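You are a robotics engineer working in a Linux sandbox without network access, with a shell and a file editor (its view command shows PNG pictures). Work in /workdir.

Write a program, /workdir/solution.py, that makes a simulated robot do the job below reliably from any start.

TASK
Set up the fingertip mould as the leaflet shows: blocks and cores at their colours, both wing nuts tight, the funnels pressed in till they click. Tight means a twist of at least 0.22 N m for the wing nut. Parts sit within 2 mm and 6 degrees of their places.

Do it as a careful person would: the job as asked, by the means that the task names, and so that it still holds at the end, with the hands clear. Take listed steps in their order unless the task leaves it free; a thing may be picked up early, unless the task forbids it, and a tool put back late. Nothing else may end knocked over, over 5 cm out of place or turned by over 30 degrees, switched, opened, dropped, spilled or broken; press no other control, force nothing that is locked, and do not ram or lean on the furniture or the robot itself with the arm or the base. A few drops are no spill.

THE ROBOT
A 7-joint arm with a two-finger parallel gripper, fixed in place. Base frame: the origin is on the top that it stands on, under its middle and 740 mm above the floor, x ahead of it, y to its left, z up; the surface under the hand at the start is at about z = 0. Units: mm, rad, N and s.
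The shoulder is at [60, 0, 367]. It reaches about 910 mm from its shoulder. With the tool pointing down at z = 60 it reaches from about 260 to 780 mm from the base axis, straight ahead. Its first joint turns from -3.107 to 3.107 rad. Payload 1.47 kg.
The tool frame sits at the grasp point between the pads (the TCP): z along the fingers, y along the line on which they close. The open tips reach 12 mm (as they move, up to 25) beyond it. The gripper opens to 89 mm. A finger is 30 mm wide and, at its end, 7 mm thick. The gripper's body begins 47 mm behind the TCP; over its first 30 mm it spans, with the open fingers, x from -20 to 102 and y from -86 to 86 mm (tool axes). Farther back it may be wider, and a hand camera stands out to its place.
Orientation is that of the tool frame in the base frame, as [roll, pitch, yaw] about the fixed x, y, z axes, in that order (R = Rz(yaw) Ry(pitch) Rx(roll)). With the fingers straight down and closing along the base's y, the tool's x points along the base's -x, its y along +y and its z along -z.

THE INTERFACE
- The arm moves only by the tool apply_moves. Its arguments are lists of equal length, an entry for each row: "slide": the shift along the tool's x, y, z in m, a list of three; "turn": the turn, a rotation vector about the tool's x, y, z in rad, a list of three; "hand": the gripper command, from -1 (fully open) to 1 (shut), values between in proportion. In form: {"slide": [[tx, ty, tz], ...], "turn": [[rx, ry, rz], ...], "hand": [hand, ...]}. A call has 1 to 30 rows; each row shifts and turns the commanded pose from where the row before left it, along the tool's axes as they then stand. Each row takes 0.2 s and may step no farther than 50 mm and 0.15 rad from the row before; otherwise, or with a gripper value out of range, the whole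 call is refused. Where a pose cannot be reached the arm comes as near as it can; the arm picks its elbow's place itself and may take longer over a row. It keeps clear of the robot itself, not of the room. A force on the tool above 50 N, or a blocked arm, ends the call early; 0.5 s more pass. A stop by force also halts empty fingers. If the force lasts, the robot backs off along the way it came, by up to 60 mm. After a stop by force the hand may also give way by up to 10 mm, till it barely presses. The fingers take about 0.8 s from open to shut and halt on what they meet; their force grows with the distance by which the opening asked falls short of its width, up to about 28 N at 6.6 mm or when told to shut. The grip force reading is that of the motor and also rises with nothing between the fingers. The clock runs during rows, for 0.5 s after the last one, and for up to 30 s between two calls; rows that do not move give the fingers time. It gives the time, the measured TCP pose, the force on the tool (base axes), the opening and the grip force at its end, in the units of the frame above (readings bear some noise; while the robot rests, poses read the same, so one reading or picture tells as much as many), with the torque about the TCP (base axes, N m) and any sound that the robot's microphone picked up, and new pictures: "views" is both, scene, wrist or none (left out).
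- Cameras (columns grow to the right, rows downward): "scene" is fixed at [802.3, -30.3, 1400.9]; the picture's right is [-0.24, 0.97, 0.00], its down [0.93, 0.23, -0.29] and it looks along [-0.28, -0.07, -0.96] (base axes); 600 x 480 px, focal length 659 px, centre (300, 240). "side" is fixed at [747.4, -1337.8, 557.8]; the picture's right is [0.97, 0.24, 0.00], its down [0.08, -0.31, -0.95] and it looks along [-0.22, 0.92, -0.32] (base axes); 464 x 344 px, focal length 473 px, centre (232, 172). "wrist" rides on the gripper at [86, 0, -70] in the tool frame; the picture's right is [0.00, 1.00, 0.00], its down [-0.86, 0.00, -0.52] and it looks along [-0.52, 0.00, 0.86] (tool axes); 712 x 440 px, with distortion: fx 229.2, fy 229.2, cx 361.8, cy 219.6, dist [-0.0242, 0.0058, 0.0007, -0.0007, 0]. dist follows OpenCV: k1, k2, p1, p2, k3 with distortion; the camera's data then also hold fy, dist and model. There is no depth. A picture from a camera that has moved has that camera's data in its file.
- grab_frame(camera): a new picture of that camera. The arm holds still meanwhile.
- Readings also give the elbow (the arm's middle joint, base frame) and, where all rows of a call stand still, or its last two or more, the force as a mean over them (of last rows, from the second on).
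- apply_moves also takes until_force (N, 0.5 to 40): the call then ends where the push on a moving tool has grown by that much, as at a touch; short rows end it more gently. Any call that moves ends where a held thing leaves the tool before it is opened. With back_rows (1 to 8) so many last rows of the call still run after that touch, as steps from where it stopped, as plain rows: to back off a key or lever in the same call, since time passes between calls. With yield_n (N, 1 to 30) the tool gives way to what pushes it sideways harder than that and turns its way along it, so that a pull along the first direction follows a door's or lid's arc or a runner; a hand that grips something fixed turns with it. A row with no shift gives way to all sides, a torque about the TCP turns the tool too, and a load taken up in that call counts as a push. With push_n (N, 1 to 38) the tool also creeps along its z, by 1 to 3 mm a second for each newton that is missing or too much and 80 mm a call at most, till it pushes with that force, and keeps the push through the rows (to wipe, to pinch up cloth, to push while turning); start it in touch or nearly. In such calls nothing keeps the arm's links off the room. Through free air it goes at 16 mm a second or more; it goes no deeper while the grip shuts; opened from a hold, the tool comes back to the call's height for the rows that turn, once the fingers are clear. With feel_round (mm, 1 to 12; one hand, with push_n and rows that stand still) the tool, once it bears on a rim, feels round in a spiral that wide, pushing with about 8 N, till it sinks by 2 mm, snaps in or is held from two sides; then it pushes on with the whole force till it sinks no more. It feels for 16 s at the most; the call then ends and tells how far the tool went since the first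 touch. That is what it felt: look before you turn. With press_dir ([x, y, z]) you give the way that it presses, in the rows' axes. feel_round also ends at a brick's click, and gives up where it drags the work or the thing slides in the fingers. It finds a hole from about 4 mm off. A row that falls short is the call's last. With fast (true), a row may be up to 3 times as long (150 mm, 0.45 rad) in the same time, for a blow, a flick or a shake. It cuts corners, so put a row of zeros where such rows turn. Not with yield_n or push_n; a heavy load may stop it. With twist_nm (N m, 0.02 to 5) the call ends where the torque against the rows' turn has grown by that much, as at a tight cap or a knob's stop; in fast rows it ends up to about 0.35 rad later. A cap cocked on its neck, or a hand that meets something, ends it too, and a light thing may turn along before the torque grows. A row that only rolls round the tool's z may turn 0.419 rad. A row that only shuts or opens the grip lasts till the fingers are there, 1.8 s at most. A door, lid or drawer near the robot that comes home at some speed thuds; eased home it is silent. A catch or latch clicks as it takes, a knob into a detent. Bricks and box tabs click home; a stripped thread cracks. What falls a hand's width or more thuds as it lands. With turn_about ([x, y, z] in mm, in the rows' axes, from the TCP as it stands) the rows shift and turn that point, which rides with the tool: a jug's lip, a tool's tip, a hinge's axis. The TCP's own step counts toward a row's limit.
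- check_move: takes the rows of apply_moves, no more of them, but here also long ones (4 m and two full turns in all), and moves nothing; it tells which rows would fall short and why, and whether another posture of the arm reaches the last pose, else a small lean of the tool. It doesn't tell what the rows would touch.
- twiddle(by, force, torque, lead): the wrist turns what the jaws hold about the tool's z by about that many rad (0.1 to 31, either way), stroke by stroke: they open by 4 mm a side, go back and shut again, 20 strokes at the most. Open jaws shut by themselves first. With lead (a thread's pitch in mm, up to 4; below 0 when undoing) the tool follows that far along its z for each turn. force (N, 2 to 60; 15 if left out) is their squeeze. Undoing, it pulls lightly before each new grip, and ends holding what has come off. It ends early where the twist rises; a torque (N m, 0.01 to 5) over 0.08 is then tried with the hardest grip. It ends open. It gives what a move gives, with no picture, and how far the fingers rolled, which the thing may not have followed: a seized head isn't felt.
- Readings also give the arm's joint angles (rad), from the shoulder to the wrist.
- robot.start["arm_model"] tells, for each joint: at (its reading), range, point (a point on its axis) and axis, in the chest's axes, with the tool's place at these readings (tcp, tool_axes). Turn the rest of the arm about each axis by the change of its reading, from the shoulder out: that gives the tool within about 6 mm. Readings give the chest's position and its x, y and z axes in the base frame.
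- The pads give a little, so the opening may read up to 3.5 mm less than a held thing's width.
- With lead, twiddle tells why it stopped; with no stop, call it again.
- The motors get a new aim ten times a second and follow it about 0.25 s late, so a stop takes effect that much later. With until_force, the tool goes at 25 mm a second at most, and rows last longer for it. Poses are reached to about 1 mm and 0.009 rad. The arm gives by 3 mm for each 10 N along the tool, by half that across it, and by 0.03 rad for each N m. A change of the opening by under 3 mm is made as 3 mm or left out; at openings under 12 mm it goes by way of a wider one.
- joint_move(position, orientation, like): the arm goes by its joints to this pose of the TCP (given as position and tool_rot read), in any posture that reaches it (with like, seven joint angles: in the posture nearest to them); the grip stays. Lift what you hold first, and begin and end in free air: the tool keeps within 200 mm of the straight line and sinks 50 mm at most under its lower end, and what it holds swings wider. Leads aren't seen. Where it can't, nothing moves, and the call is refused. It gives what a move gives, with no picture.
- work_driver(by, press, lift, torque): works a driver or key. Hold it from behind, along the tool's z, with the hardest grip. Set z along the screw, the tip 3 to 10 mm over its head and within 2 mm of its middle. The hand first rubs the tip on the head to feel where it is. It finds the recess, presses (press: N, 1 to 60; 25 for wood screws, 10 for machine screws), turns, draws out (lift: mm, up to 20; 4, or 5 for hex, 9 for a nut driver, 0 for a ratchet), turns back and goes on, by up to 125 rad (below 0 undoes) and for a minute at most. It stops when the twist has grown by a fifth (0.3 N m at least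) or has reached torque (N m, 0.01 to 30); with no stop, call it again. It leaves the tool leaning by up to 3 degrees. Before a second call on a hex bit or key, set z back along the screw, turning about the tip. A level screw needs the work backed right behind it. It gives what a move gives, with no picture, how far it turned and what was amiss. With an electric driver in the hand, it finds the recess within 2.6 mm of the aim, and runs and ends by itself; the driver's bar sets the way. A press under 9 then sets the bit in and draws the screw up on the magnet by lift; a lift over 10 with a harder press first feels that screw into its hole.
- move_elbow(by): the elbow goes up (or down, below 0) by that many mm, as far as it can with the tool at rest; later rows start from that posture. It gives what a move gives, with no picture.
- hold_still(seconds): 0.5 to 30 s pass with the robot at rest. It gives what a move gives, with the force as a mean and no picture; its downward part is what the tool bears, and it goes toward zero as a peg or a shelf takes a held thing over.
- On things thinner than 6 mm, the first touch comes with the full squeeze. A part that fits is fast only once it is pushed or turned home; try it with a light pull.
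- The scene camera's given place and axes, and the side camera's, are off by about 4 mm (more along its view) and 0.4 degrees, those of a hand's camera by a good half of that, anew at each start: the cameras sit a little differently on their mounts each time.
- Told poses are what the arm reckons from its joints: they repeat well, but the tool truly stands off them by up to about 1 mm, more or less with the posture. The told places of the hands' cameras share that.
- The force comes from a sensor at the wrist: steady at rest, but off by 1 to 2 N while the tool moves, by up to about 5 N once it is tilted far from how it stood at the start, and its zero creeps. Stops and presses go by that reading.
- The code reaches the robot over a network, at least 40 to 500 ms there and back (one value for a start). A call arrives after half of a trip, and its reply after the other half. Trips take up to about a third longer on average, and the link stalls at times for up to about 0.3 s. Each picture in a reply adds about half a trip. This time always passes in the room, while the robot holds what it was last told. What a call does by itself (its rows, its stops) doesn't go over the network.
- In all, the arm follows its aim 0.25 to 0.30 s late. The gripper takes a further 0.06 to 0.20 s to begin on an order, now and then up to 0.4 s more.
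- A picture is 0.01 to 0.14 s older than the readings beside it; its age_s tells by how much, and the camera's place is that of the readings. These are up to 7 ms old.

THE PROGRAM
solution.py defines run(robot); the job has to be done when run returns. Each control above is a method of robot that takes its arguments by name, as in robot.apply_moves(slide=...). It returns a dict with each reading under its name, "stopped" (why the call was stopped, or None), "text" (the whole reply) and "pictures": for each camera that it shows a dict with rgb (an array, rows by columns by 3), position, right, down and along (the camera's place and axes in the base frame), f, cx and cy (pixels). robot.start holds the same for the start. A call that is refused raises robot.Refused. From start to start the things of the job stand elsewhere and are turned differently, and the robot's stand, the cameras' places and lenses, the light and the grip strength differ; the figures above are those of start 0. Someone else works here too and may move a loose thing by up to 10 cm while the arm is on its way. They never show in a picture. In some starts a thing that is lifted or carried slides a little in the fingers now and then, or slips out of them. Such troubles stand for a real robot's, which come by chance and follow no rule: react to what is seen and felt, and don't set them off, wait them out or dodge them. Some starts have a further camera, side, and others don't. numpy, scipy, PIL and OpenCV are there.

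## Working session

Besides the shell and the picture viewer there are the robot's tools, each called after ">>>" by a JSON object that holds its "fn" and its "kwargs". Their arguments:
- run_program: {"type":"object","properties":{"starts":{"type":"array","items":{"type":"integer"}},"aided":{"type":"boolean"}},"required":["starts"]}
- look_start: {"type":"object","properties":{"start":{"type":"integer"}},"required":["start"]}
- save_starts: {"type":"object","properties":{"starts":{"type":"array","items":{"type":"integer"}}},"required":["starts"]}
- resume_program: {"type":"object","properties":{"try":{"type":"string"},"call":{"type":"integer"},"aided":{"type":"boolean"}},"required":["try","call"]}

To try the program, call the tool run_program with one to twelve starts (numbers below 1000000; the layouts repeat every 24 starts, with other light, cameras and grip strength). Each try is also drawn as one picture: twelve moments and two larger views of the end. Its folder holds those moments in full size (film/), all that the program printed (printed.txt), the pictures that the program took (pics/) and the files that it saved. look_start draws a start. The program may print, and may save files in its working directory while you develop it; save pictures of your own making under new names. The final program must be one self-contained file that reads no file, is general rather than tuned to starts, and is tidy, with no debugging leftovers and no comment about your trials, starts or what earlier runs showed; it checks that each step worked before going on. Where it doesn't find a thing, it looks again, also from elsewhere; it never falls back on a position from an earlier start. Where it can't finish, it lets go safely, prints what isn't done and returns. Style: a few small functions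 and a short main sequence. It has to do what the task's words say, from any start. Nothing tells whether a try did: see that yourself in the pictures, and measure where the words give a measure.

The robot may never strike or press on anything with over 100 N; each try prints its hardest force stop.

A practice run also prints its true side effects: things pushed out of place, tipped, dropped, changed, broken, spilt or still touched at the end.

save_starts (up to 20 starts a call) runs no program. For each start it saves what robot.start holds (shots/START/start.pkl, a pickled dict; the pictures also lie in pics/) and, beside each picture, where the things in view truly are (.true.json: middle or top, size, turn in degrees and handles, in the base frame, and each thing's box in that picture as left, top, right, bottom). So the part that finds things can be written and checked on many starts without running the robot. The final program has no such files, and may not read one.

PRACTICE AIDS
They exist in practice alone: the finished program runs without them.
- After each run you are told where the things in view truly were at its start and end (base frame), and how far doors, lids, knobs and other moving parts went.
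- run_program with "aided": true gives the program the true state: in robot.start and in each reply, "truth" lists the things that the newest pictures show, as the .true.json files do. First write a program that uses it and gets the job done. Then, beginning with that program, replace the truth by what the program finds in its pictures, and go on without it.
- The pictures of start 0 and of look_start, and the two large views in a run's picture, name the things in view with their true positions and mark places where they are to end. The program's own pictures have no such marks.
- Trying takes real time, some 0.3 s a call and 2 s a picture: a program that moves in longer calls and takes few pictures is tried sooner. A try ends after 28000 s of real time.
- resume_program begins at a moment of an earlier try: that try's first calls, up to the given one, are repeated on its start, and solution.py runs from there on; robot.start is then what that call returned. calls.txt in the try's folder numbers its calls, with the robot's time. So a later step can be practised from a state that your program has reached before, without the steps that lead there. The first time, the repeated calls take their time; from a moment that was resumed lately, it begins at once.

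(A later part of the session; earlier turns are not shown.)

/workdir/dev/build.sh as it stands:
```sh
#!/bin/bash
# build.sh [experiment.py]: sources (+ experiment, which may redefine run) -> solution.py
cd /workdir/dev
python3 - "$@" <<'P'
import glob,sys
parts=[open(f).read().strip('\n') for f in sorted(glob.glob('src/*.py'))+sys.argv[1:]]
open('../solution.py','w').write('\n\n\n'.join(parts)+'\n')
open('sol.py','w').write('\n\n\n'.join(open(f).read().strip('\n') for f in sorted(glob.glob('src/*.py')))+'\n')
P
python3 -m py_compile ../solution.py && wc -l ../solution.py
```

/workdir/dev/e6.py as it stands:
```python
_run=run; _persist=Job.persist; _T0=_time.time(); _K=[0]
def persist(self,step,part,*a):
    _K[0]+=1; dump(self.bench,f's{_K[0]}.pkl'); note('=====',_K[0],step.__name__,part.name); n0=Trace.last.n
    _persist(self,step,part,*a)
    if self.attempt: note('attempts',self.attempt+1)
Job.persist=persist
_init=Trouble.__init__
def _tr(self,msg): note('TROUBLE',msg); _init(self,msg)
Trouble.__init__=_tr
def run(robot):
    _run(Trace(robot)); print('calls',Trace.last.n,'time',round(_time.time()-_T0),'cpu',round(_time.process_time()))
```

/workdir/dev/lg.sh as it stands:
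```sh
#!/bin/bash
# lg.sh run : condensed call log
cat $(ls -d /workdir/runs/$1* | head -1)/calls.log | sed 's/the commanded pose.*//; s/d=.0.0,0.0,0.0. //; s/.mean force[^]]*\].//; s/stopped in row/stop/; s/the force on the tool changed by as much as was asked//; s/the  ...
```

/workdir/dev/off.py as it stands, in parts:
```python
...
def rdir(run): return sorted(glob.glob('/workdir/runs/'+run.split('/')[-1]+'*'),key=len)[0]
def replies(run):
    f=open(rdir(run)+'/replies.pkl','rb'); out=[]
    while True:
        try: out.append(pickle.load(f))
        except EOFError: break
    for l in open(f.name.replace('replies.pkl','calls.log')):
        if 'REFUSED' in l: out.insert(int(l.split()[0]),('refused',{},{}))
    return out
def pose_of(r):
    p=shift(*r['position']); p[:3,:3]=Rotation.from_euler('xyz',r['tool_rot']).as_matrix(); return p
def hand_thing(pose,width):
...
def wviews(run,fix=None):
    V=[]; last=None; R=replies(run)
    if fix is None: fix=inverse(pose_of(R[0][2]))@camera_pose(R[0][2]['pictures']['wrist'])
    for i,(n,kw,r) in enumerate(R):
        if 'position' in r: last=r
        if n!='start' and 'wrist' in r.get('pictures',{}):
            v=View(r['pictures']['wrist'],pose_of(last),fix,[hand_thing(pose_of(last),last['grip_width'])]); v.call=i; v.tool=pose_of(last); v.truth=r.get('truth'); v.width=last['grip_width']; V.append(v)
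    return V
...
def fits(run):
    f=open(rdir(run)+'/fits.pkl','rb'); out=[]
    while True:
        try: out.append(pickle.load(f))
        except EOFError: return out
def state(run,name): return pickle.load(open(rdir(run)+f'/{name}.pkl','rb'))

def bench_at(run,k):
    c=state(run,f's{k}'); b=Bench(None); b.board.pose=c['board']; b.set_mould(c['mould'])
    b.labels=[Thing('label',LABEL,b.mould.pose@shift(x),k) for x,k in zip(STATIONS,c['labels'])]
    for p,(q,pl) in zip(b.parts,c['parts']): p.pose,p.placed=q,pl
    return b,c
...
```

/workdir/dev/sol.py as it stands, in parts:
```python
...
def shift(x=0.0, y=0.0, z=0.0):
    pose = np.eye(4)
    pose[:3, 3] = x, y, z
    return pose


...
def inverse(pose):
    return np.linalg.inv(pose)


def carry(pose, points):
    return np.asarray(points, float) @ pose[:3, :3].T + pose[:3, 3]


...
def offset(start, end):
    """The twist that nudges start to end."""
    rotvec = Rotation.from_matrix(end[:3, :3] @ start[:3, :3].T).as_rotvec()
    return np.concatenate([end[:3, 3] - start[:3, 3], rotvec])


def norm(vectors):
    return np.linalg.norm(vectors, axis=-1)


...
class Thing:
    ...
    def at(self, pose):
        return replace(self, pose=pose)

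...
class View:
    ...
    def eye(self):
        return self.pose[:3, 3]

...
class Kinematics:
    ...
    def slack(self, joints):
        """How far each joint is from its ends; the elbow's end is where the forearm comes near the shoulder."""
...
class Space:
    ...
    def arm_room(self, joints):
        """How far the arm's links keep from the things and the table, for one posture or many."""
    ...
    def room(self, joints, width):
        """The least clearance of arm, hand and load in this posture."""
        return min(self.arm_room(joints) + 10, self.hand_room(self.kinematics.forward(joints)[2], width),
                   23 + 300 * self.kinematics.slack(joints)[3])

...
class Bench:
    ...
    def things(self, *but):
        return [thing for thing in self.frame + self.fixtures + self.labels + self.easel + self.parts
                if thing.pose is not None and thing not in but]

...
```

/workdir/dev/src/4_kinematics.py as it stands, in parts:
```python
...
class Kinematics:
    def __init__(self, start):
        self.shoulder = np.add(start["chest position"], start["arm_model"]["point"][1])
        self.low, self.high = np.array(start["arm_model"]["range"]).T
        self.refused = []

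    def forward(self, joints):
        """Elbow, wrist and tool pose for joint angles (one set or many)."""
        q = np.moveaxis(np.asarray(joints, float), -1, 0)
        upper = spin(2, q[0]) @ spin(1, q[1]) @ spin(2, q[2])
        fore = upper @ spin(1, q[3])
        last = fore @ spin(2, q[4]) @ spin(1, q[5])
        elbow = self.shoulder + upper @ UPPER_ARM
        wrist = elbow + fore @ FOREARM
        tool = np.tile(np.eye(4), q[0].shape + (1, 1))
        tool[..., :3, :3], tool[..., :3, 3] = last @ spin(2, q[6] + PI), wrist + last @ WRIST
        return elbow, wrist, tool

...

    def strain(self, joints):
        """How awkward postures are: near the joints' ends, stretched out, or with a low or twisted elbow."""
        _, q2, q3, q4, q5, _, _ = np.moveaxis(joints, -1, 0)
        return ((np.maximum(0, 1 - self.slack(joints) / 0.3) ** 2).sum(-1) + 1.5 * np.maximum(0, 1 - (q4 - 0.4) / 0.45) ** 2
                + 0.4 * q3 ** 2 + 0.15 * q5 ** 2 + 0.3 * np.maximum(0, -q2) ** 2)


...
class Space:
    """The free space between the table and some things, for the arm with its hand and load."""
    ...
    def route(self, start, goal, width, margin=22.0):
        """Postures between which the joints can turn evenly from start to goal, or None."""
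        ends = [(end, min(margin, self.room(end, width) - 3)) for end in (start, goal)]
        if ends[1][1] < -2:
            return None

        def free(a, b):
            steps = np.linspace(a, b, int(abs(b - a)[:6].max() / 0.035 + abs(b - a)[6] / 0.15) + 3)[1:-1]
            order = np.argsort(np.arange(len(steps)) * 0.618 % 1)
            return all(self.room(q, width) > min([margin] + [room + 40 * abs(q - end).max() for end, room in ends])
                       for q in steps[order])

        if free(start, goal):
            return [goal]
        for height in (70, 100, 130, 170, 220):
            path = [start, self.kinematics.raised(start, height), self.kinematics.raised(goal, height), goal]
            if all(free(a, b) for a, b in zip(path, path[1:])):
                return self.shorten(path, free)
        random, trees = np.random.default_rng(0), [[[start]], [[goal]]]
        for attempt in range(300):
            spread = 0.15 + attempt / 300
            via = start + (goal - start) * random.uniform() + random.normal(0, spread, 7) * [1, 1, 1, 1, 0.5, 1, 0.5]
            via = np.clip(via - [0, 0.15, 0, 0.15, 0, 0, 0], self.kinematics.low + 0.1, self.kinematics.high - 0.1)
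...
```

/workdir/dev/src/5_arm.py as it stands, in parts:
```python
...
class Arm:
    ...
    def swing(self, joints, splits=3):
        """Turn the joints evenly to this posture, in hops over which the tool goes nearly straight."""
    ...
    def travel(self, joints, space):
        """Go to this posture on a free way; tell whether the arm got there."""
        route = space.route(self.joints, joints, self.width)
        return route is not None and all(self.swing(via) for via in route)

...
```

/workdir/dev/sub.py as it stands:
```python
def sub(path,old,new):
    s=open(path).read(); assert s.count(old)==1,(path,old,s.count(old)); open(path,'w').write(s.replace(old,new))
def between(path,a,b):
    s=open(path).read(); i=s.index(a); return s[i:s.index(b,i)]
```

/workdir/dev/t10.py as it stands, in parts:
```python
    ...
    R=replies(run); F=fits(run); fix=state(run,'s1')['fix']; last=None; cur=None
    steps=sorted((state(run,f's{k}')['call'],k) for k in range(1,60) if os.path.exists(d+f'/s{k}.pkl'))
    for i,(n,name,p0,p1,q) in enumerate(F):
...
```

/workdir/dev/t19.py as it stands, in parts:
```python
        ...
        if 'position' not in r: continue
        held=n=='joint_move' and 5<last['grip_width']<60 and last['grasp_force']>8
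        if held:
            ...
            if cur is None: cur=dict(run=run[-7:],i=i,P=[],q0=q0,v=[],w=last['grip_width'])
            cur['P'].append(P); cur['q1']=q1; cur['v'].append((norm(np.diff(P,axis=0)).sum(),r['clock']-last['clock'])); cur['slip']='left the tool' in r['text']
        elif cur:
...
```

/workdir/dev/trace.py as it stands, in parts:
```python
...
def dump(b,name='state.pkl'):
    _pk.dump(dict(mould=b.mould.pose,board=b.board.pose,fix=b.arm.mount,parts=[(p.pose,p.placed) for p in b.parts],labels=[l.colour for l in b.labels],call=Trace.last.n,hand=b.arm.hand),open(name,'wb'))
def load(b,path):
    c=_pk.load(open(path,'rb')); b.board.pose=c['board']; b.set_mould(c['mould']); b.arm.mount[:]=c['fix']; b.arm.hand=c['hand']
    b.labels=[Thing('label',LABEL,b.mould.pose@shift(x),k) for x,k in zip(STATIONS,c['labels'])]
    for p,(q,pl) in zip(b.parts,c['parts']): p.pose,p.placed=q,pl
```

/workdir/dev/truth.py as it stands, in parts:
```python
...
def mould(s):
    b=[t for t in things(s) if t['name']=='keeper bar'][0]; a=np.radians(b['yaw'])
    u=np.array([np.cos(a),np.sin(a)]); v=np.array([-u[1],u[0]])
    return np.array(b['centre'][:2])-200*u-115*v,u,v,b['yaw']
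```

```bash
cd /workdir/dev; cat > t20.py <<'E'
"collect recorded carries -> carries.pkl"
from off import *
import os
out=[]
for run in sys.argv[1:]:
    R=replies(run); F=fits(run); last=R[0][2]; cur=None; ks=[k for k in range(1,30) if os.path.exists(rdir(run)+f'/s{k}.pkl')]; calls={k:state(run,f's{k}')['call'] for k in ks}
    st={k:R[0][2][k] for k in('chest position','arm_model')}; tool=None
    for i,(n,kw,r) in enumerate(R):
        if 'position' not in r: continue
        if n=='joint_move' and 5<last['grip_width']<60 and last['grasp_force']>8:
            if cur is None:
                f=[f for f in F if f[0]<i and f[1] not in('mould',)][-1]; f=[g for g in F if g[0]==f[0]][0]
                cur=dict(run=run,k=max(k for k in ks if calls[k]<i),i=i,q0=np.array(last['joint angles']),w=last['grip_width'],name=f[1],held=inverse(pose_of(R[f[0]][2]))@f[3],st=st,old=[])
            cur['old'].append(np.array(kw['like'])); cur['slip']='left the tool' in r['text']
        elif cur:
            if not cur['slip']: out.append(cur)
            cur=None
        last=r
pickle.dump(out,open('carries.pkl','wb')); print(len(out))
E
python3 t20.py 044_start28 044_start39 044_start41 044_start42 044_start43 044_start45 044_start46 044_start47 041_start3 041_start5 041_start6 041_start7 041_start10 041_start14
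python3 - <<'E'
from sub import *
sub('src/4_kinematics.py','''    def strain(self''','''    def moved(self, joints, place):
        """A posture near this one with the tool at that place, and turned about as before."""
        target = shift(*place - self.forward(joints)[2][:3, 3]) @ self.forward(joints)[2]
        for _ in range(8):
            errors = np.array([offset(tool, target) for tool in self.forward(joints + 0.001 * np.eye(8, 7))[2]]) * [1, 1, 1, 80, 80, 80]
            slopes = (errors[7] - errors[:7]) / 0.001
            step = slopes @ np.linalg.solve(slopes.T @ slopes + 50 ** 2 * np.eye(6), errors[7])
            joints = np.clip(joints + step / max(1, norm(step) / 0.4), self.low + 0.05, self.high - 0.05)
        return joints

    def straightened(self, start, goal, height):
        """Postures that take the tool from start to goal along a straight line, raised to that height."""
        count = int(abs(goal - start)[:6].max() / 0.4) + 3
        places = np.linspace(*self.forward([start, goal])[2][:, :3, 3], count)
        places[:, 2] = np.maximum(places[:, 2], height)
        return [start, *map(self.moved, np.linspace(start, goal, count), places), goal]

    def strain(self''')
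sub('src/4_kinematics.py','''        if free(start, goal):
            return [goal]
''','''        for height in (0, 80, 105, 130, 160, 200, 250) if self.load else ():
            path = self.kinematics.straightened(start, goal, height)
            if all(free(a, b) for a, b in zip(path, path[1:])):
                return path[1:]
        if free(start, goal):
            return [goal]
''')
E
./build.sh; cat > t21.py <<'E'
from off import *
import time
from multiprocessing import Pool
C=pickle.load(open('carries.pkl','rb'))
def stats(K,m,q0,route):
    qs=np.vstack([np.linspace(a,b,9) for a,b in zip([q0]+list(route),route)]); T=K.forward(qs)[2]; P=carry(m,T[:,:3,3]); a,b=P[0,:2],P[-1,:2]; t=np.clip((P[:,:2]-a)@(b-a)/((b-a)@(b-a)+1e-9),0,1)
    return [P[:,2].max(),norm(P[:,:2]-a-t[:,None]*(b-a)).max(),P[:,1].min(),np.degrees(np.arccos(np.clip(-T[:,2,2],-1,1))).max(),len(route)]
def one(c):
    b,_=bench_at(c['run'],c['k']); K=Kinematics(c['st']); p=[p for p in b.parts if p.name==c['name'] and not p.placed]
    if not p: return None
    p=p[0]; sp=Space(K,b.things(p),p.at(c['held'])); t=time.time(); r=sp.route(c['q0'],c['old'][-1],c['w']); m=inverse(b.mould.pose)
    if r is None: return None
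    o,n=stats(K,m,c['q0'],c['old']),stats(K,m,c['q0'],r)
    if n[1]>60 or n[0]>230: print(c['run'],c['i'],c['name'],np.round(o),np.round(n),(c['old'][-1]-c['q0']).round(1),flush=True)
    return o+n+[time.time()-t]
if __name__=='__main__':
    A=np.array([r for r in Pool(2).map(one,C) if r]); print(len(A)); print(np.percentile(A,[0,25,50,75,90,97,100],axis=0).round(0))
E
time python3 t21.py
```

```text
216
1814 ../solution.py
044_start41 36 red block [304. 242. -86.  57.   3.] [255.  18. -86.  29.   7.] [-1.5 -0.8  1.4 -0.4  1.6  1.4  1.8]
044_start41 72 yellow block [ 253.   18. -168.   19.    1.] [ 253.    1. -168.   19.    5.] [ 0.4  0.6 -0.5  0.1  0.2  0.6 -0.3]
044_start28 584 funnel [ 159.  134. -190.   47.    2.] [ 159.  134. -190.   47.    2.] [-0.1  0.6  0.5 -1.3  0.3  0.7  0. ]
044_start39 75 yellow block [120.  97. -60.  38.   3.] [252.   8. -60.  39.   6.] [-0.6  0.6 -0.3 -1.1  0.   0.4  0.2]
044_start43 62 yellow block [ 224.  104. -142.   35.    7.] [ 224.  102. -142.   35.    3.] [ 0.3  0.1 -0.8 -0.4 -2.9  0.9  1.8]
119
[[  72.    0. -470.    0.    1.   69.    0. -262.    0.    2.    0.]
 [ 132.   10. -167.    1.    2.  131.    2. -158.    0.    5.    0.]
 [ 170.   19.  -89.   20.    3.  160.    3.  -78.   19.    6.    1.]
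 [ 182.   43.   -7.   60.    4.  161.    4.   -7.   60.    7.    1.]
 [ 220.   94.   -0.   60.    4.  201.    7.   -0.   60.    8.    1.]
 [ 348.  254.    7.   60.    5.  215.   16.   10.   60.   10.    1.]
 [ 551.  484.   24.   77.    7.  255.  134.   24.   60.   11.    4.]]
real	0m42.015s
user	1m9.208s
sys	0m0.259s
```

```bash
cd /workdir/dev; python3 - <<'E'
from sub import *
sub('src/4_kinematics.py','''        """Postures between which the joints can turn evenly from start to goal, or None."""''','''        """Postures between which the joints can turn evenly from start to goal, or None.

        A load goes straight and low where it can, so that it stays on the table if it slips.
        """''')
sub('src/5_arm.py','''        return route is not None and all(self.swing(via) for via in route)''','''        return route is not None and all(norm(via - self.joints) < 0.01 or self.swing(via) for via in route)''')
sub('t21.py','''    if not p: return None''','''    if not p: print('nopart',c['name'],end=';'); return None''')
sub('t21.py','''    if r is None: return None''','''    if r is None: print('noroute',c['name'],end=';'); return None''')
E
./build.sh; python3 t21.py | tr ';' '\n' | grep "^no" | sort | uniq -c
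```

```text
1817 ../solution.py
     97 nopart load
```

```bash
cd /workdir/dev; ./build.sh trace.py e6.py
```

```text
1880 ../solution.py
```

>>> {"fn": "run_program", "kwargs": {"starts": [100,39], "aided": true}}

```text
start 100: the program ran to its end; ended at 1386 s after 720 calls; force stops 0; side effects: none; picture: runs/052_start100/film.png
truly, at the start (base frame, mm): cavity block middle [745.0, -227.0, 18.0], turned 16.0 degrees; finger core middle [565.0, -166.0, 21.0], turned 50.0 degrees; cavity block middle [806.0, -287.0, 18.0], turned 141.0 degrees; finger core middle [762.0, -365.0, 21.0], turned -34.0 degrees; cavity block middle [637.0, -207.0, 18.0], turned -130.0 degrees; finger core middle [601.0, -390.0, 21.0], turned 44.0 degrees; core plate middle [534.0, -428.0, 16.0], turned 135.0 degrees; keeper bar middle [251.0, -145.0, 17.0], turned 135.0 degrees; wing nut middle [427.0, -46.0, 9.0], turned -26.0 degrees; wing nut middle [376.0, 110.0, 9.0], turned -83.0 degrees; pouring funnel middle [357.0, -85.0, 11.0], turned -23.0 degrees; pouring funnel middle [143.0, -154.0, 11.0], turned -57.0 degrees; pouring funnel middle [310.0, 64.0, 11.0], turned -160.0 degrees; leaflet middle [267.0, -380.0, 133.0], turned 133.0 degrees
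truly, at the end (base frame, mm): cavity block middle [517.0, -247.0, 26.0], turned -45.0 degrees; finger core middle [521.0, -242.0, 43.0], turned -45.0 degrees; cavity block middle [474.0, -205.0, 26.0], turned -45.0 degrees; finger core middle [479.0, -200.0, 43.0], turned 135.0 degrees; cavity block middle [432.0, -162.0, 26.0], turned -45.0 degrees; finger core middle [436.0, -158.0, 43.0], turned 135.0 degrees; core plate middle [474.0, -205.0, 48.0], turned 135.0 degrees; keeper bar middle [479.0, -200.0, 69.0], turned 135.0 degrees; wing nut middle [555.0, -276.0, 85.0], turned -19.0 degrees; wing nut middle [402.0, -124.0, 85.0], turned 3.0 degrees; pouring funnel middle [506.0, -258.0, 74.0], turned -131.0 degrees; pouring funnel middle [421.0, -172.0, 74.0], turned 5.0 degrees; pouring funnel middle [464.0, -215.0, 74.0], turned 50.0 degrees; leaflet middle [267.0, -380.0, 133.0], turned 133.0 degrees
blue block: the fingers met something beside it
The mould is set up.
calls 720 time 1219 cpu 124

start 39: the program ran to its end; ended at 1415 s after 676 calls; force stops 0; side effects: none; picture: runs/052_start39/film.png
truly, at the start (base frame, mm): cavity block middle [81.0, -192.0, 18.0], turned -95.0 degrees; finger core middle [306.0, -122.0, 21.0], turned 16.0 degrees; cavity block middle [171.0, -10.0, 18.0], turned 152.0 degrees; finger core middle [374.0, -12.0, 21.0], turned 68.0 degrees; cavity block middle [176.0, -182.0, 18.0], turned -105.0 degrees; finger core middle [256.0, -66.0, 21.0], turned 176.0 degrees; core plate middle [375.0, -170.0, 16.0], turned -90.0 degrees; keeper bar middle [375.0, -570.0, 17.0], turned -90.0 degrees; wing nut middle [79.0, -496.0, 9.0], turned 17.0 degrees; wing nut middle [158.0, -551.0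, 11.0], turned -95.0 degrees; pouring funnel middle [309.0, -492.0, 15.0], turned 36.0 degrees; pouring funnel middle [101.0, -618.0, 11.0], turned -165.0 degrees; pouring funnel middle [183.0, -639.0, 11.0], turned -142.0 degrees; leaflet middle [524.0, -366.0, 133.0], turned -92.0 degrees
truly, at the end (base frame, mm): cavity block middle [261.0, -310.0, 26.0], turned -90.0 degrees; finger core middle [253.0, -310.0, 43.0], turned -89.0 degrees; cavity block middle [260.0, -370.0, 26.0], turned 90.0 degrees; finger core middle [253.0, -369.0, 43.0], turned -90.0 degrees; cavity block middle [260.0, -430.0, 26.0], turned 90.0 degrees; finger core middle [253.0, -430.0, 43.0], turned 91.0 degrees; core plate middle [260.0, -370.0, 48.0], turned -90.0 degrees; keeper bar middle [253.0, -370.0, 69.0], turned -90.0 degrees; wing nut middle [253.0, -262.0, 85.0], turned 124.0 degrees; wing nut middle [253.0, -478.0, 85.0], turned -161.0 degrees; pouring funnel middle [274.0, -430.0, 74.0], turned -141.0 degrees; pouring funnel middle [274.0, -310.0, 74.0], turned -118.0 degrees; pouring funnel middle [274.0, -370.0, 74.0], turned -35.0 degrees; leaflet middle [524.0, -366.0, 133.0], turned -92.0 degrees
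The mould is set up.
calls 676 time 1234 cpu 146
```

```bash
cd /workdir/dev; python3 t19.py 052_start100 052_start39 | cut -c1-200; grep -c REFUSED ../runs/052*/calls.log ../runs/044_start39/calls.log
```

```text
29 hops top stray ymin dq longest
[[   4.   130.4    1.  -180.     1.    48.6]
 [   5.   160.     2.  -172.     1.5   67. ]
 [   6.   161.     3.   -94.     2.    85. ]
 [   7.   161.     5.    -8.     2.9   98. ]
 [   8.2  201.     8.2   -7.     5.3  125. ]
 [  10.2  201.8   62.    -0.8    5.8  168.3]
 [  11.   206.   272.     0.     5.9  385. ]]
tart100 667 16 2 194 272 -207 1.7 385 False [(377, 6.5), (385, 2.3)]
../runs/052_start100/calls.log:0
../runs/052_start39/calls.log:3
../runs/044_start39/calls.log:1
```

```bash
cd /workdir/dev; ./lg.sh 052_start100 | grep -B14 -A4 "^667 " | cut -c1-150; grep -B1 REFUSED ../runs/052_start39/calls.log | cut -c1-330; ./build.sh; python3 t20.py 052_start100; cat > t9.py <<'E'
from off import *
c=[c for c in pickle.load(open('carries.pkl','rb')) if c['i']==667][0]
b,_=bench_at(c['run'],c['k']); K=Kinematics(c['st']); p=[p for p in b.parts if p.name==c['name'] and not p.placed][0]; sp=Space(K,b.things(p),p.at(c['held']))
print(c['q0'],c['old'])
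for h in (0,105,160,250):
    P=K.straightened(c['q0'],c['old'][-1],h); print(h,[(round(sp.room(q,c['w'])),round(sp.arm_room(q)+10),round(23+300*K.slack(q)[3])) for q in P])
E
python3 t9.py
```

```text
  # plan funnel 12 None 1.0s
  # plan funnel 96 cost 8.0 w16 open26.0 rel26.0 lean 47,46 tcp[ 0.   22.28  8.48] 3.5s
657 n=1 h=0.42 -> [221.4,-153.5,104.9] [0.1,-0.4,-0.2] [0.06,0.03,-0.02] 26.0 []
658 joint  -> [203.8,-125.1,71.9] [-0.2,-0.5,0.2] [0.07,-0.01,-0.05] 26.0 
659 n=1 h=0.42 -> [203.7,-124.8,71.8] [-0.2,-0.5,0] [0.07,0.01,-0.05] 26.0 []
  # fit funnel 0.92 [-0.22 -0.52 -0.09] [-0.08  0.16  0.25]
660 n=1 d=[0.3,-0.1,20.3] h=0.42 -> [190.1,-131.3,57.9] [-0.4,-0.4,0.2] [0.07,-0.04,-0.04] 26.0 
661 until_force=6 n=6 d=[0,0,40] h=0.42 -> [163.8,-144.2,30.7] [-0.1,-0.5,0] [0.07,0,-0.05] 26.0 
662 n=1 h=1.0 -> [163.6,-144.2,30.6] [-0.1,-0.5,0.1] [0.07,-0.01,-0.05] 16.1 []
663 n=1 h=1.0 -> [163.6,-144.2,30.6] [0,-0.3,0.2] [0.06,0.01,-0.05] 16.1 []
  # fit funnel 0.81 [-0.53 -0.34 -0.36] [ 0.04  0.91 -0.37]
664 until_force=20 n=3 d=[17.4,0,-16.5] h=1.0 -> [163.8,-144.1,54] [-0.2,-0.4,-0.1] [0.04,-0.01,-0.04] 16.1 
665 until_force=20 n=3 d=[-12.4,-8.6,-13.1] h=1.0 -> [183.5,-144.1,53.9] [-0.1,-0.5,0] [0.07,-0.02,-0.06] 16.1 
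666 until_force=20 n=3 d=[15.2,0,-14.5] h=1.0 -> [184.2,-144,74.9] [-0.2,-0.3,0] [0.05,-0.01,-0.04] 16.1 
667 joint  -> [205.3,182.5,193.8] [-0.2,-0.5,-0.3] [0.06,0,-0.04] 16.1 
668 joint  -> [500.9,39.1,56.2] [0,-0.3,0.2] [0.06,-0.01,-0.04] 16.1 
669 n=1 h=1.0 -> [500.8,40.1,55.7] [0,-0.4,-0.1] [0.05,0.01,-0.04] 16.1 []
  # fit funnel 0.84 [-0.01  0.04 -0.03] [0.   0.   0.01]
670 until_force=8.0 n=4 d=[-13.8,0,13.1] h=1.0 -> [500.8,40,36.6] [-0.3,-0.5,-0.1] [0.07,-0.03,-0.04] 16.1 
98 joint  -> [185.0,-239.0,143.5] [-0.2,-0.3,-0.5] [0.05,-0.04,0.01] 50.2 
99 joint_move  REFUSED it found no way there; nothing moved [-0.37 -0.21 -1.27  2.82 -1.87 -0.26  0.48] from [0.024, 0.414, -1.583, 2.761, -1.908, -0.679, 1.147]
--
101 joint  -> [209.7,-290.9,185.6] [0.4,-0.6,-0.5] [0.11,0.02,0.0] 50.2 
102 joint_move  REFUSED it found no way there; nothing moved [-0.39 -0.23 -0.65  2.68 -0.75  0.6  -0.71] from [-0.412, -0.197, -1.241, 2.833, -1.815, -0.269, 0.422]
103 joint_move  REFUSED it found no way there; nothing moved [-0.4  -0.21 -0.95  2.76 -1.28  0.17 -0.14] from [-0.412, -0.197, -1.241, 2.833, -1.815, -0.269, 0.422]
1817 ../solution.py
15
[ 0.494  0.401 -0.721  2.77  -0.36   0.745  2.773] [array([ 0.776, -0.055,  0.079,  2.533,  0.052,  1.259,  2.828]), array([ 0.421,  1.004, -0.278,  1.449, -0.018,  1.485,  2.8  ])]
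0 [(12, 87, 107), (12, 87, 107), (35, 89, 162), (22, 86, 228), (25, 83, 304), (28, 81, 392), (24, 81, 473), (24, 81, 473)]
105 [(12, 87, 107), (15, 79, 102), (73, 95, 155), (42, 90, 221), (61, 86, 296), (73, 82, 384), (73, 80, 484), (24, 81, 473)]
160 [(12, 87, 107), (27, 79, 104), (108, 108, 153), (98, 98, 217), (91, 91, 293), (85, 85, 381), (81, 81, 486), (24, 81, 473)]
250 [(12, 87, 107), (101, 101, 128), (114, 114, 173), (112, 112, 233), (100, 100, 306), (91, 91, 394), (83, 83, 470), (24, 81, 473)]
```

```bash
cd /workdir/dev; python3 - <<'E'
from sub import *
p='src/4_kinematics.py'
sub(p,'''        def free(a, b):
            steps''','''        def free(a, b, enough=margin):
            steps''')
sub(p,'''min([margin] + [room + 40''','''min([enough] + [room + 40''')
sub(p,'''        for height in (0, 80, 105, 130, 160, 200, 250) if self.load else ():
            path = self.kinematics.straightened(start, goal, height)
            if all(free(a, b) for a, b in zip(path, path[1:])):
''','''        for enough, height in product((margin, margin / 2), (0, 80, 105, 130, 160, 200, 250)) if self.load else ():
            path = self.kinematics.straightened(start, goal, height)
            if all(free(a, b, enough) for a, b in zip(path, path[1:])):
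''')
E
./build.sh; python3 t20.py 052_start100 052_start39 044_start28 044_start43 044_start47; python3 t21.py; cp ../solution.py v2.py
```

```text
1817 ../solution.py
75
044_start43 62 yellow block [ 224.  104. -142.   35.    7.] [ 224.  102. -142.   35.    3.] [ 0.3  0.1 -0.8 -0.4 -2.9  0.9  1.8]
75
[[  72.    0. -314.    0.    1.   72.    0. -194.    0.    3.    0.]
 [ 131.    3. -169.    1.    3.  130.    2. -169.    1.    5.    0.]
 [ 161.    8.  -94.   23.    4.  160.    2.  -93.   19.    6.    0.]
 [ 173.   25.   -7.   60.    6.  161.    4.   -7.   53.    7.    1.]
 [ 223.  123.   -7.   60.    7.  201.    8.   -2.   60.    8.    1.]
 [ 417.  262.   -0.   65.    9.  204.   17.    5.   60.   10.    1.]
 [ 551.  301.   24.   77.   11.  224.  102.   24.   60.   11.    3.]]
```

>>> {"fn": "run_program", "kwargs": {"starts": [106,107,108,109,110]}}

```text
start 106: the program ran to its end; ended at 1271 s after 764 calls; force stops 0; side effects: none; picture: runs/053_start106/film.png
truly, at the start (base frame, mm): cavity block middle [728.0, -276.0, 18.0], turned 148.0 degrees; finger core middle [653.0, -297.0, 21.0], turned -122.0 degrees; cavity block middle [853.0, -259.0, 18.0], turned 134.0 degrees; finger core middle [585.0, -527.0, 21.0], turned -131.0 degrees; cavity block middle [679.0, -151.0, 18.0], turned -134.0 degrees; finger core middle [661.0, -350.0, 25.0], turned 135.0 degrees; core plate middle [532.0, -365.0, 16.0], turned 136.0 degrees; keeper bar middle [251.0, -74.0, 17.0], turned 135.0 degrees; wing nut middle [561.0, 9.0, 9.0], turned 16.0 degrees; wing nut middle [443.0, 124.0, 11.0], turned 131.0 degrees; pouring funnel middle [296.0, -43.0, 11.0], turned 121.0 degrees; pouring funnel middle [264.0, 101.0, 11.0], turned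 92.0 degrees; pouring funnel middle [269.0, 241.0, 11.0], turned 172.0 degrees; leaflet middle [271.0, -313.0, 133.0], turned 134.0 degrees
truly, at the end (base frame, mm): cavity block middle [516.0, -177.0, 26.0], turned 135.0 degrees; finger core middle [521.0, -171.0, 43.0], turned 135.0 degrees; cavity block middle [473.0, -134.0, 26.0], turned 135.0 degrees; finger core middle [478.0, -129.0, 43.0], turned 135.0 degrees; cavity block middle [431.0, -92.0, 26.0], turned 135.0 degrees; finger core middle [436.0, -87.0, 43.0], turned 135.0 degrees; core plate middle [473.0, -134.0, 48.0], turned 135.0 degrees; keeper bar middle [479.0, -130.0, 69.0], turned 135.0 degrees; wing nut middle [555.0, -206.0, 85.0], turned 44.0 degrees; wing nut middle [402.0, -53.0, 85.0], turned 2.0 degrees; pouring funnel middle [421.0, -102.0, 74.0], turned 64.0 degrees; pouring funnel middle [464.0, -144.0, 74.0], turned -6.0 degrees; pouring funnel middle [506.0, -187.0, 74.0], turned 3.0 degrees; leaflet middle [271.0, -313.0, 133.0], turned 134.0 degrees
yellow block: it did not go in
yellow block: it did not go in
The mould is set up.

start 107: the program ran to its end; ended at 1354 s after 750 calls; force stops 0; side effects: none; picture: runs/053_start107/film.png
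truly, at the start (base frame, mm): cavity block middle [542.0, 375.0, 18.0], turned -94.0 degrees; finger core middle [599.0, 245.0, 21.0], turned 125.0 degrees; cavity block middle [642.0, 415.0, 18.0], turned -124.0 degrees; finger core middle [756.0, 368.0, 21.0], turned 129.0 degrees; cavity block middle [499.0, 204.0, 18.0], turned 73.0 degrees; finger core middle [704.0, 237.0, 25.0], turned -135.0 degrees; core plate middle [715.0, 109.0, 16.0], turned -138.0 degrees; keeper bar middle [428.0, -173.0, 17.0], turned -135.0 degrees; wing nut middle [343.0, -26.0, 8.0], turned -157.0 degrees; wing nut middle [261.0, 43.0, 9.0], turned -109.0 degrees; pouring funnel middle [430.0, -121.0, 11.0], turned -96.0 degrees; pouring funnel middle [341.0, -177.0, 11.0], turned 104.0 degrees; pouring funnel middle [372.0, -363.0, 11.0], turned -169.0 degrees
truly, at the end (base frame, mm): cavity block middle [530.0, 91.0, 26.0], turned 45.0 degrees; finger core middle [526.0, 96.0, 43.0], turned 45.0 degrees; cavity block middle [488.0, 49.0, 26.0], turned 45.0 degrees; finger core middle [483.0, 54.0, 43.0], turned -136.0 degrees; cavity block middle [446.0, 7.0, 26.0], turned 45.0 degrees; finger core middle [441.0, 12.0, 43.0], turned 46.0 degrees; core plate middle [488.0, 49.0, 48.0], turned -135.0 degrees; keeper bar middle [483.0, 54.0, 69.0], turned -135.0 degrees; wing nut middle [407.0, -22.0, 85.0], turned -58.0 degrees; wing nut middle [559.0, 131.0, 85.0], turned 20.0 degrees; pouring funnel middle [498.0, 39.0, 74.0], turned -149.0 degrees; pouring funnel middle [541.0, 82.0, 74.0], turned 161.0 degrees; pouring funnel middle [456.0, -3.0, 74.0], turned -108.0 degrees; leaflet middle [693.0, -133.0, 133.0], turned -135.0 degrees
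wing nut: the part slipped out of the fingers
The mould is set up.

start 108: the program ran to its end; ended at 1066 s after 621 calls; force stops 0; side effects: none; picture: runs/053_start108/film.png
truly, at the start (base frame, mm): cavity block middle [216.0, 366.0, 18.0], turned -90.0 degrees; finger core middle [198.0, 159.0, 21.0], turned 150.0 degrees; cavity block middle [187.0, 459.0, 18.0], turned -92.0 degrees; finger core middle [487.0, 421.0, 21.0], turned 130.0 degrees; cavity block middle [146.0, 234.0, 18.0], turned -163.0 degrees; finger core middle [245.0, 267.0, 21.0], turned -131.0 degrees; core plate middle [425.0, 280.0, 16.0], turned -90.0 degrees; keeper bar middle [425.0, -120.0, 17.0], turned -90.0 degrees; wing nut middle [201.0, -176.0, 9.0], turned 76.0 degrees; wing nut middle [229.0, -264.0, 9.0], turned 20.0 degrees; pouring funnel middle [363.0, -184.0, 11.0], turned -23.0 degrees; pouring funnel middle [248.0, -131.0, 11.0], turned -166.0 degrees; pouring funnel middle [504.0, -217.0, 11.0], turned -44.0 degrees; leaflet middle [578.0, 109.0, 133.0], turned -88.0 degrees
truly, at the end (base frame, mm): cavity block middle [310.0, 140.0, 26.0], turned 90.0 degrees; finger core middle [303.0, 140.0, 43.0], turned 89.0 degrees; cavity block middle [310.0, 80.0, 26.0], turned 90.0 degrees; finger core middle [303.0, 80.0, 43.0], turned 90.0 degrees; cavity block middle [310.0, 20.0, 26.0], turned -90.0 degrees; finger core middle [303.0, 20.0, 43.0], turned 91.0 degrees; core plate middle [310.0, 80.0, 48.0], turned -90.0 degrees; keeper bar middle [303.0, 80.0, 69.0], turned 90.0 degrees; wing nut middle [303.0, 188.0, 85.0], turned -26.0 degrees; wing nut middle [303.0, -28.0, 85.0], turned -104.0 degrees; pouring funnel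 middle [324.0, 80.0, 74.0], turned -31.0 degrees; pouring funnel middle [324.0, 20.0, 74.0], turned -146.0 degrees; pouring funnel middle [324.0, 140.0, 74.0], turned 101.0 degrees; leaflet middle [578.0, 109.0, 133.0], turned -88.0 degrees
The mould is set up.

start 109: the program ran to its end; ended at 1137 s after 667 calls; force stops 0; side effects: none; picture: runs/053_start109/film.png
truly, at the start (base frame, mm): cavity block middle [746.0, -175.0, 18.0], turned 68.0 degrees; finger core middle [413.0, -181.0, 21.0], turned -67.0 degrees; cavity block middle [797.0, -287.0, 18.0], turned 151.0 degrees; finger core middle [736.0, -340.0, 25.0], turned -78.0 degrees; cavity block middle [686.0, 16.0, 18.0], turned -80.0 degrees; finger core middle [661.0, -279.0, 25.0], turned 135.0 degrees; core plate middle [534.0, -286.0, 16.0], turned 135.0 degrees; keeper bar middle [251.0, -3.0, 17.0], turned 135.0 degrees; wing nut middle [551.0, 212.0, 9.0], turned -77.0 degrees; wing nut middle [322.0, 158.0, 9.0], turned -8.0 degrees; pouring funnel middle [329.0, 42.0, 11.0], turned -58.0 degrees; pouring funnel middle [265.0, 117.0, 36.0], turned 135.0 degrees; pouring funnel middle [283.0, 281.0, 11.0], turned 90.0 degrees; leaflet middle [291.0, -248.0, 133.0], turned 133.0 degrees; leaflet middle [77.0, -461.0, 133.0], turned -45.0 degrees
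truly, at the end (base frame, mm): cavity block middle [517.0, -106.0, 26.0], turned -45.0 degrees; finger core middle [521.0, -101.0, 43.0], turned -45.0 degrees; cavity block middle [473.0, -63.0, 26.0], turned -45.0 degrees; finger core middle [478.0, -58.0, 43.0], turned 136.0 degrees; cavity block middle [432.0, -21.0, 26.0], turned 135.0 degrees; finger core middle [436.0, -16.0, 43.0], turned 135.0 degrees; core plate middle [473.0, -63.0, 48.0], turned 135.0 degrees; keeper bar middle [478.0, -59.0, 69.0], turned 135.0 degrees; wing nut middle [402.0, 18.0, 85.0], turned -92.0 degrees; wing nut middle [555.0, -135.0, 85.0], turned 166.0 degrees; pouring funnel middle [506.0, -116.0, 74.0], turned 45.0 degrees; pouring funnel middle [421.0, -31.0, 74.0], turned 89.0 degrees; pouring funnel middle [463.0, -73.0, 74.0], turned 78.0 degrees; leaflet middle [291.0, -248.0, 133.0], turned 133.0 degrees
The mould is set up.

start 110: the program ran to its end; ended at 1463 s after 735 calls; force stops 0; side effects: none; picture: runs/053_start110/film.png
truly, at the start (base frame, mm): cavity block middle [218.0, 12.0, 18.0], turned -29.0 degrees; finger core middle [410.0, 102.0, 21.0], turned 39.0 degrees; cavity block middle [177.0, 130.0, 18.0], turned 122.0 degrees; finger core middle [249.0, 287.0, 21.0], turned -179.0 degrees; cavity block middle [310.0, 53.0, 18.0], turned 174.0 degrees; finger core middle [352.0, 156.0, 21.0], turned -15.0 degrees; core plate middle [456.0, 145.0, 16.0], turned -45.0 degrees; keeper bar middle [739.0, -138.0, 17.0], turned -45.0 degrees; wing nut middle [534.0, -258.0, 9.0], turned 116.0 degrees; wing nut middle [610.0, -388.0, 9.0], turned 176.0 degrees; pouring funnel middle [694.0, -160.0, 11.0], turned 97.0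 degrees; pouring funnel middle [725.0, -193.0, 11.0], turned 176.0 degrees; pouring funnel middle [686.0, -325.0, 11.0], turned 41.0 degrees; leaflet middle [704.0, 100.0, 133.0], turned -44.0 degrees
truly, at the end (base frame, mm): cavity block middle [473.0, -35.0, 26.0], turned -45.0 degrees; finger core middle [469.0, -40.0, 43.0], turned -45.0 degrees; cavity block middle [516.0, -78.0, 26.0], turned 135.0 degrees; finger core middle [511.0, -82.0, 43.0], turned -45.0 degrees; cavity block middle [559.0, -120.0, 26.0], turned 135.0 degrees; finger core middle [553.0, -125.0, 43.0], turned 136.0 degrees; core plate middle [516.0, -77.0, 48.0], turned -45.0 degrees; keeper bar middle [512.0, -83.0, 69.0], turned 135.0 degrees; wing nut middle [588.0, -159.0, 85.0], turned 121.0 degrees; wing nut middle [435.0, -6.0, 85.0], turned 110.0 degrees; pouring funnel middle [526.0, -68.0, 74.0], turned 143.0 degrees; pouring funnel middle [568.0, -110.0, 74.0], turned -18.0 degrees; pouring funnel middle [484.0, -25.0, 74.0], turned -119.0 degrees; leaflet middle [704.0, 100.0, 133.0], turned -44.0 degrees
wing nut: the part slipped out of the fingers
The mould is set up.
```

```bash
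cd /workdir; cmp solution.py dev/v2.py && echo same; wc -l solution.py
```

```text
same
1817 solution.py
```

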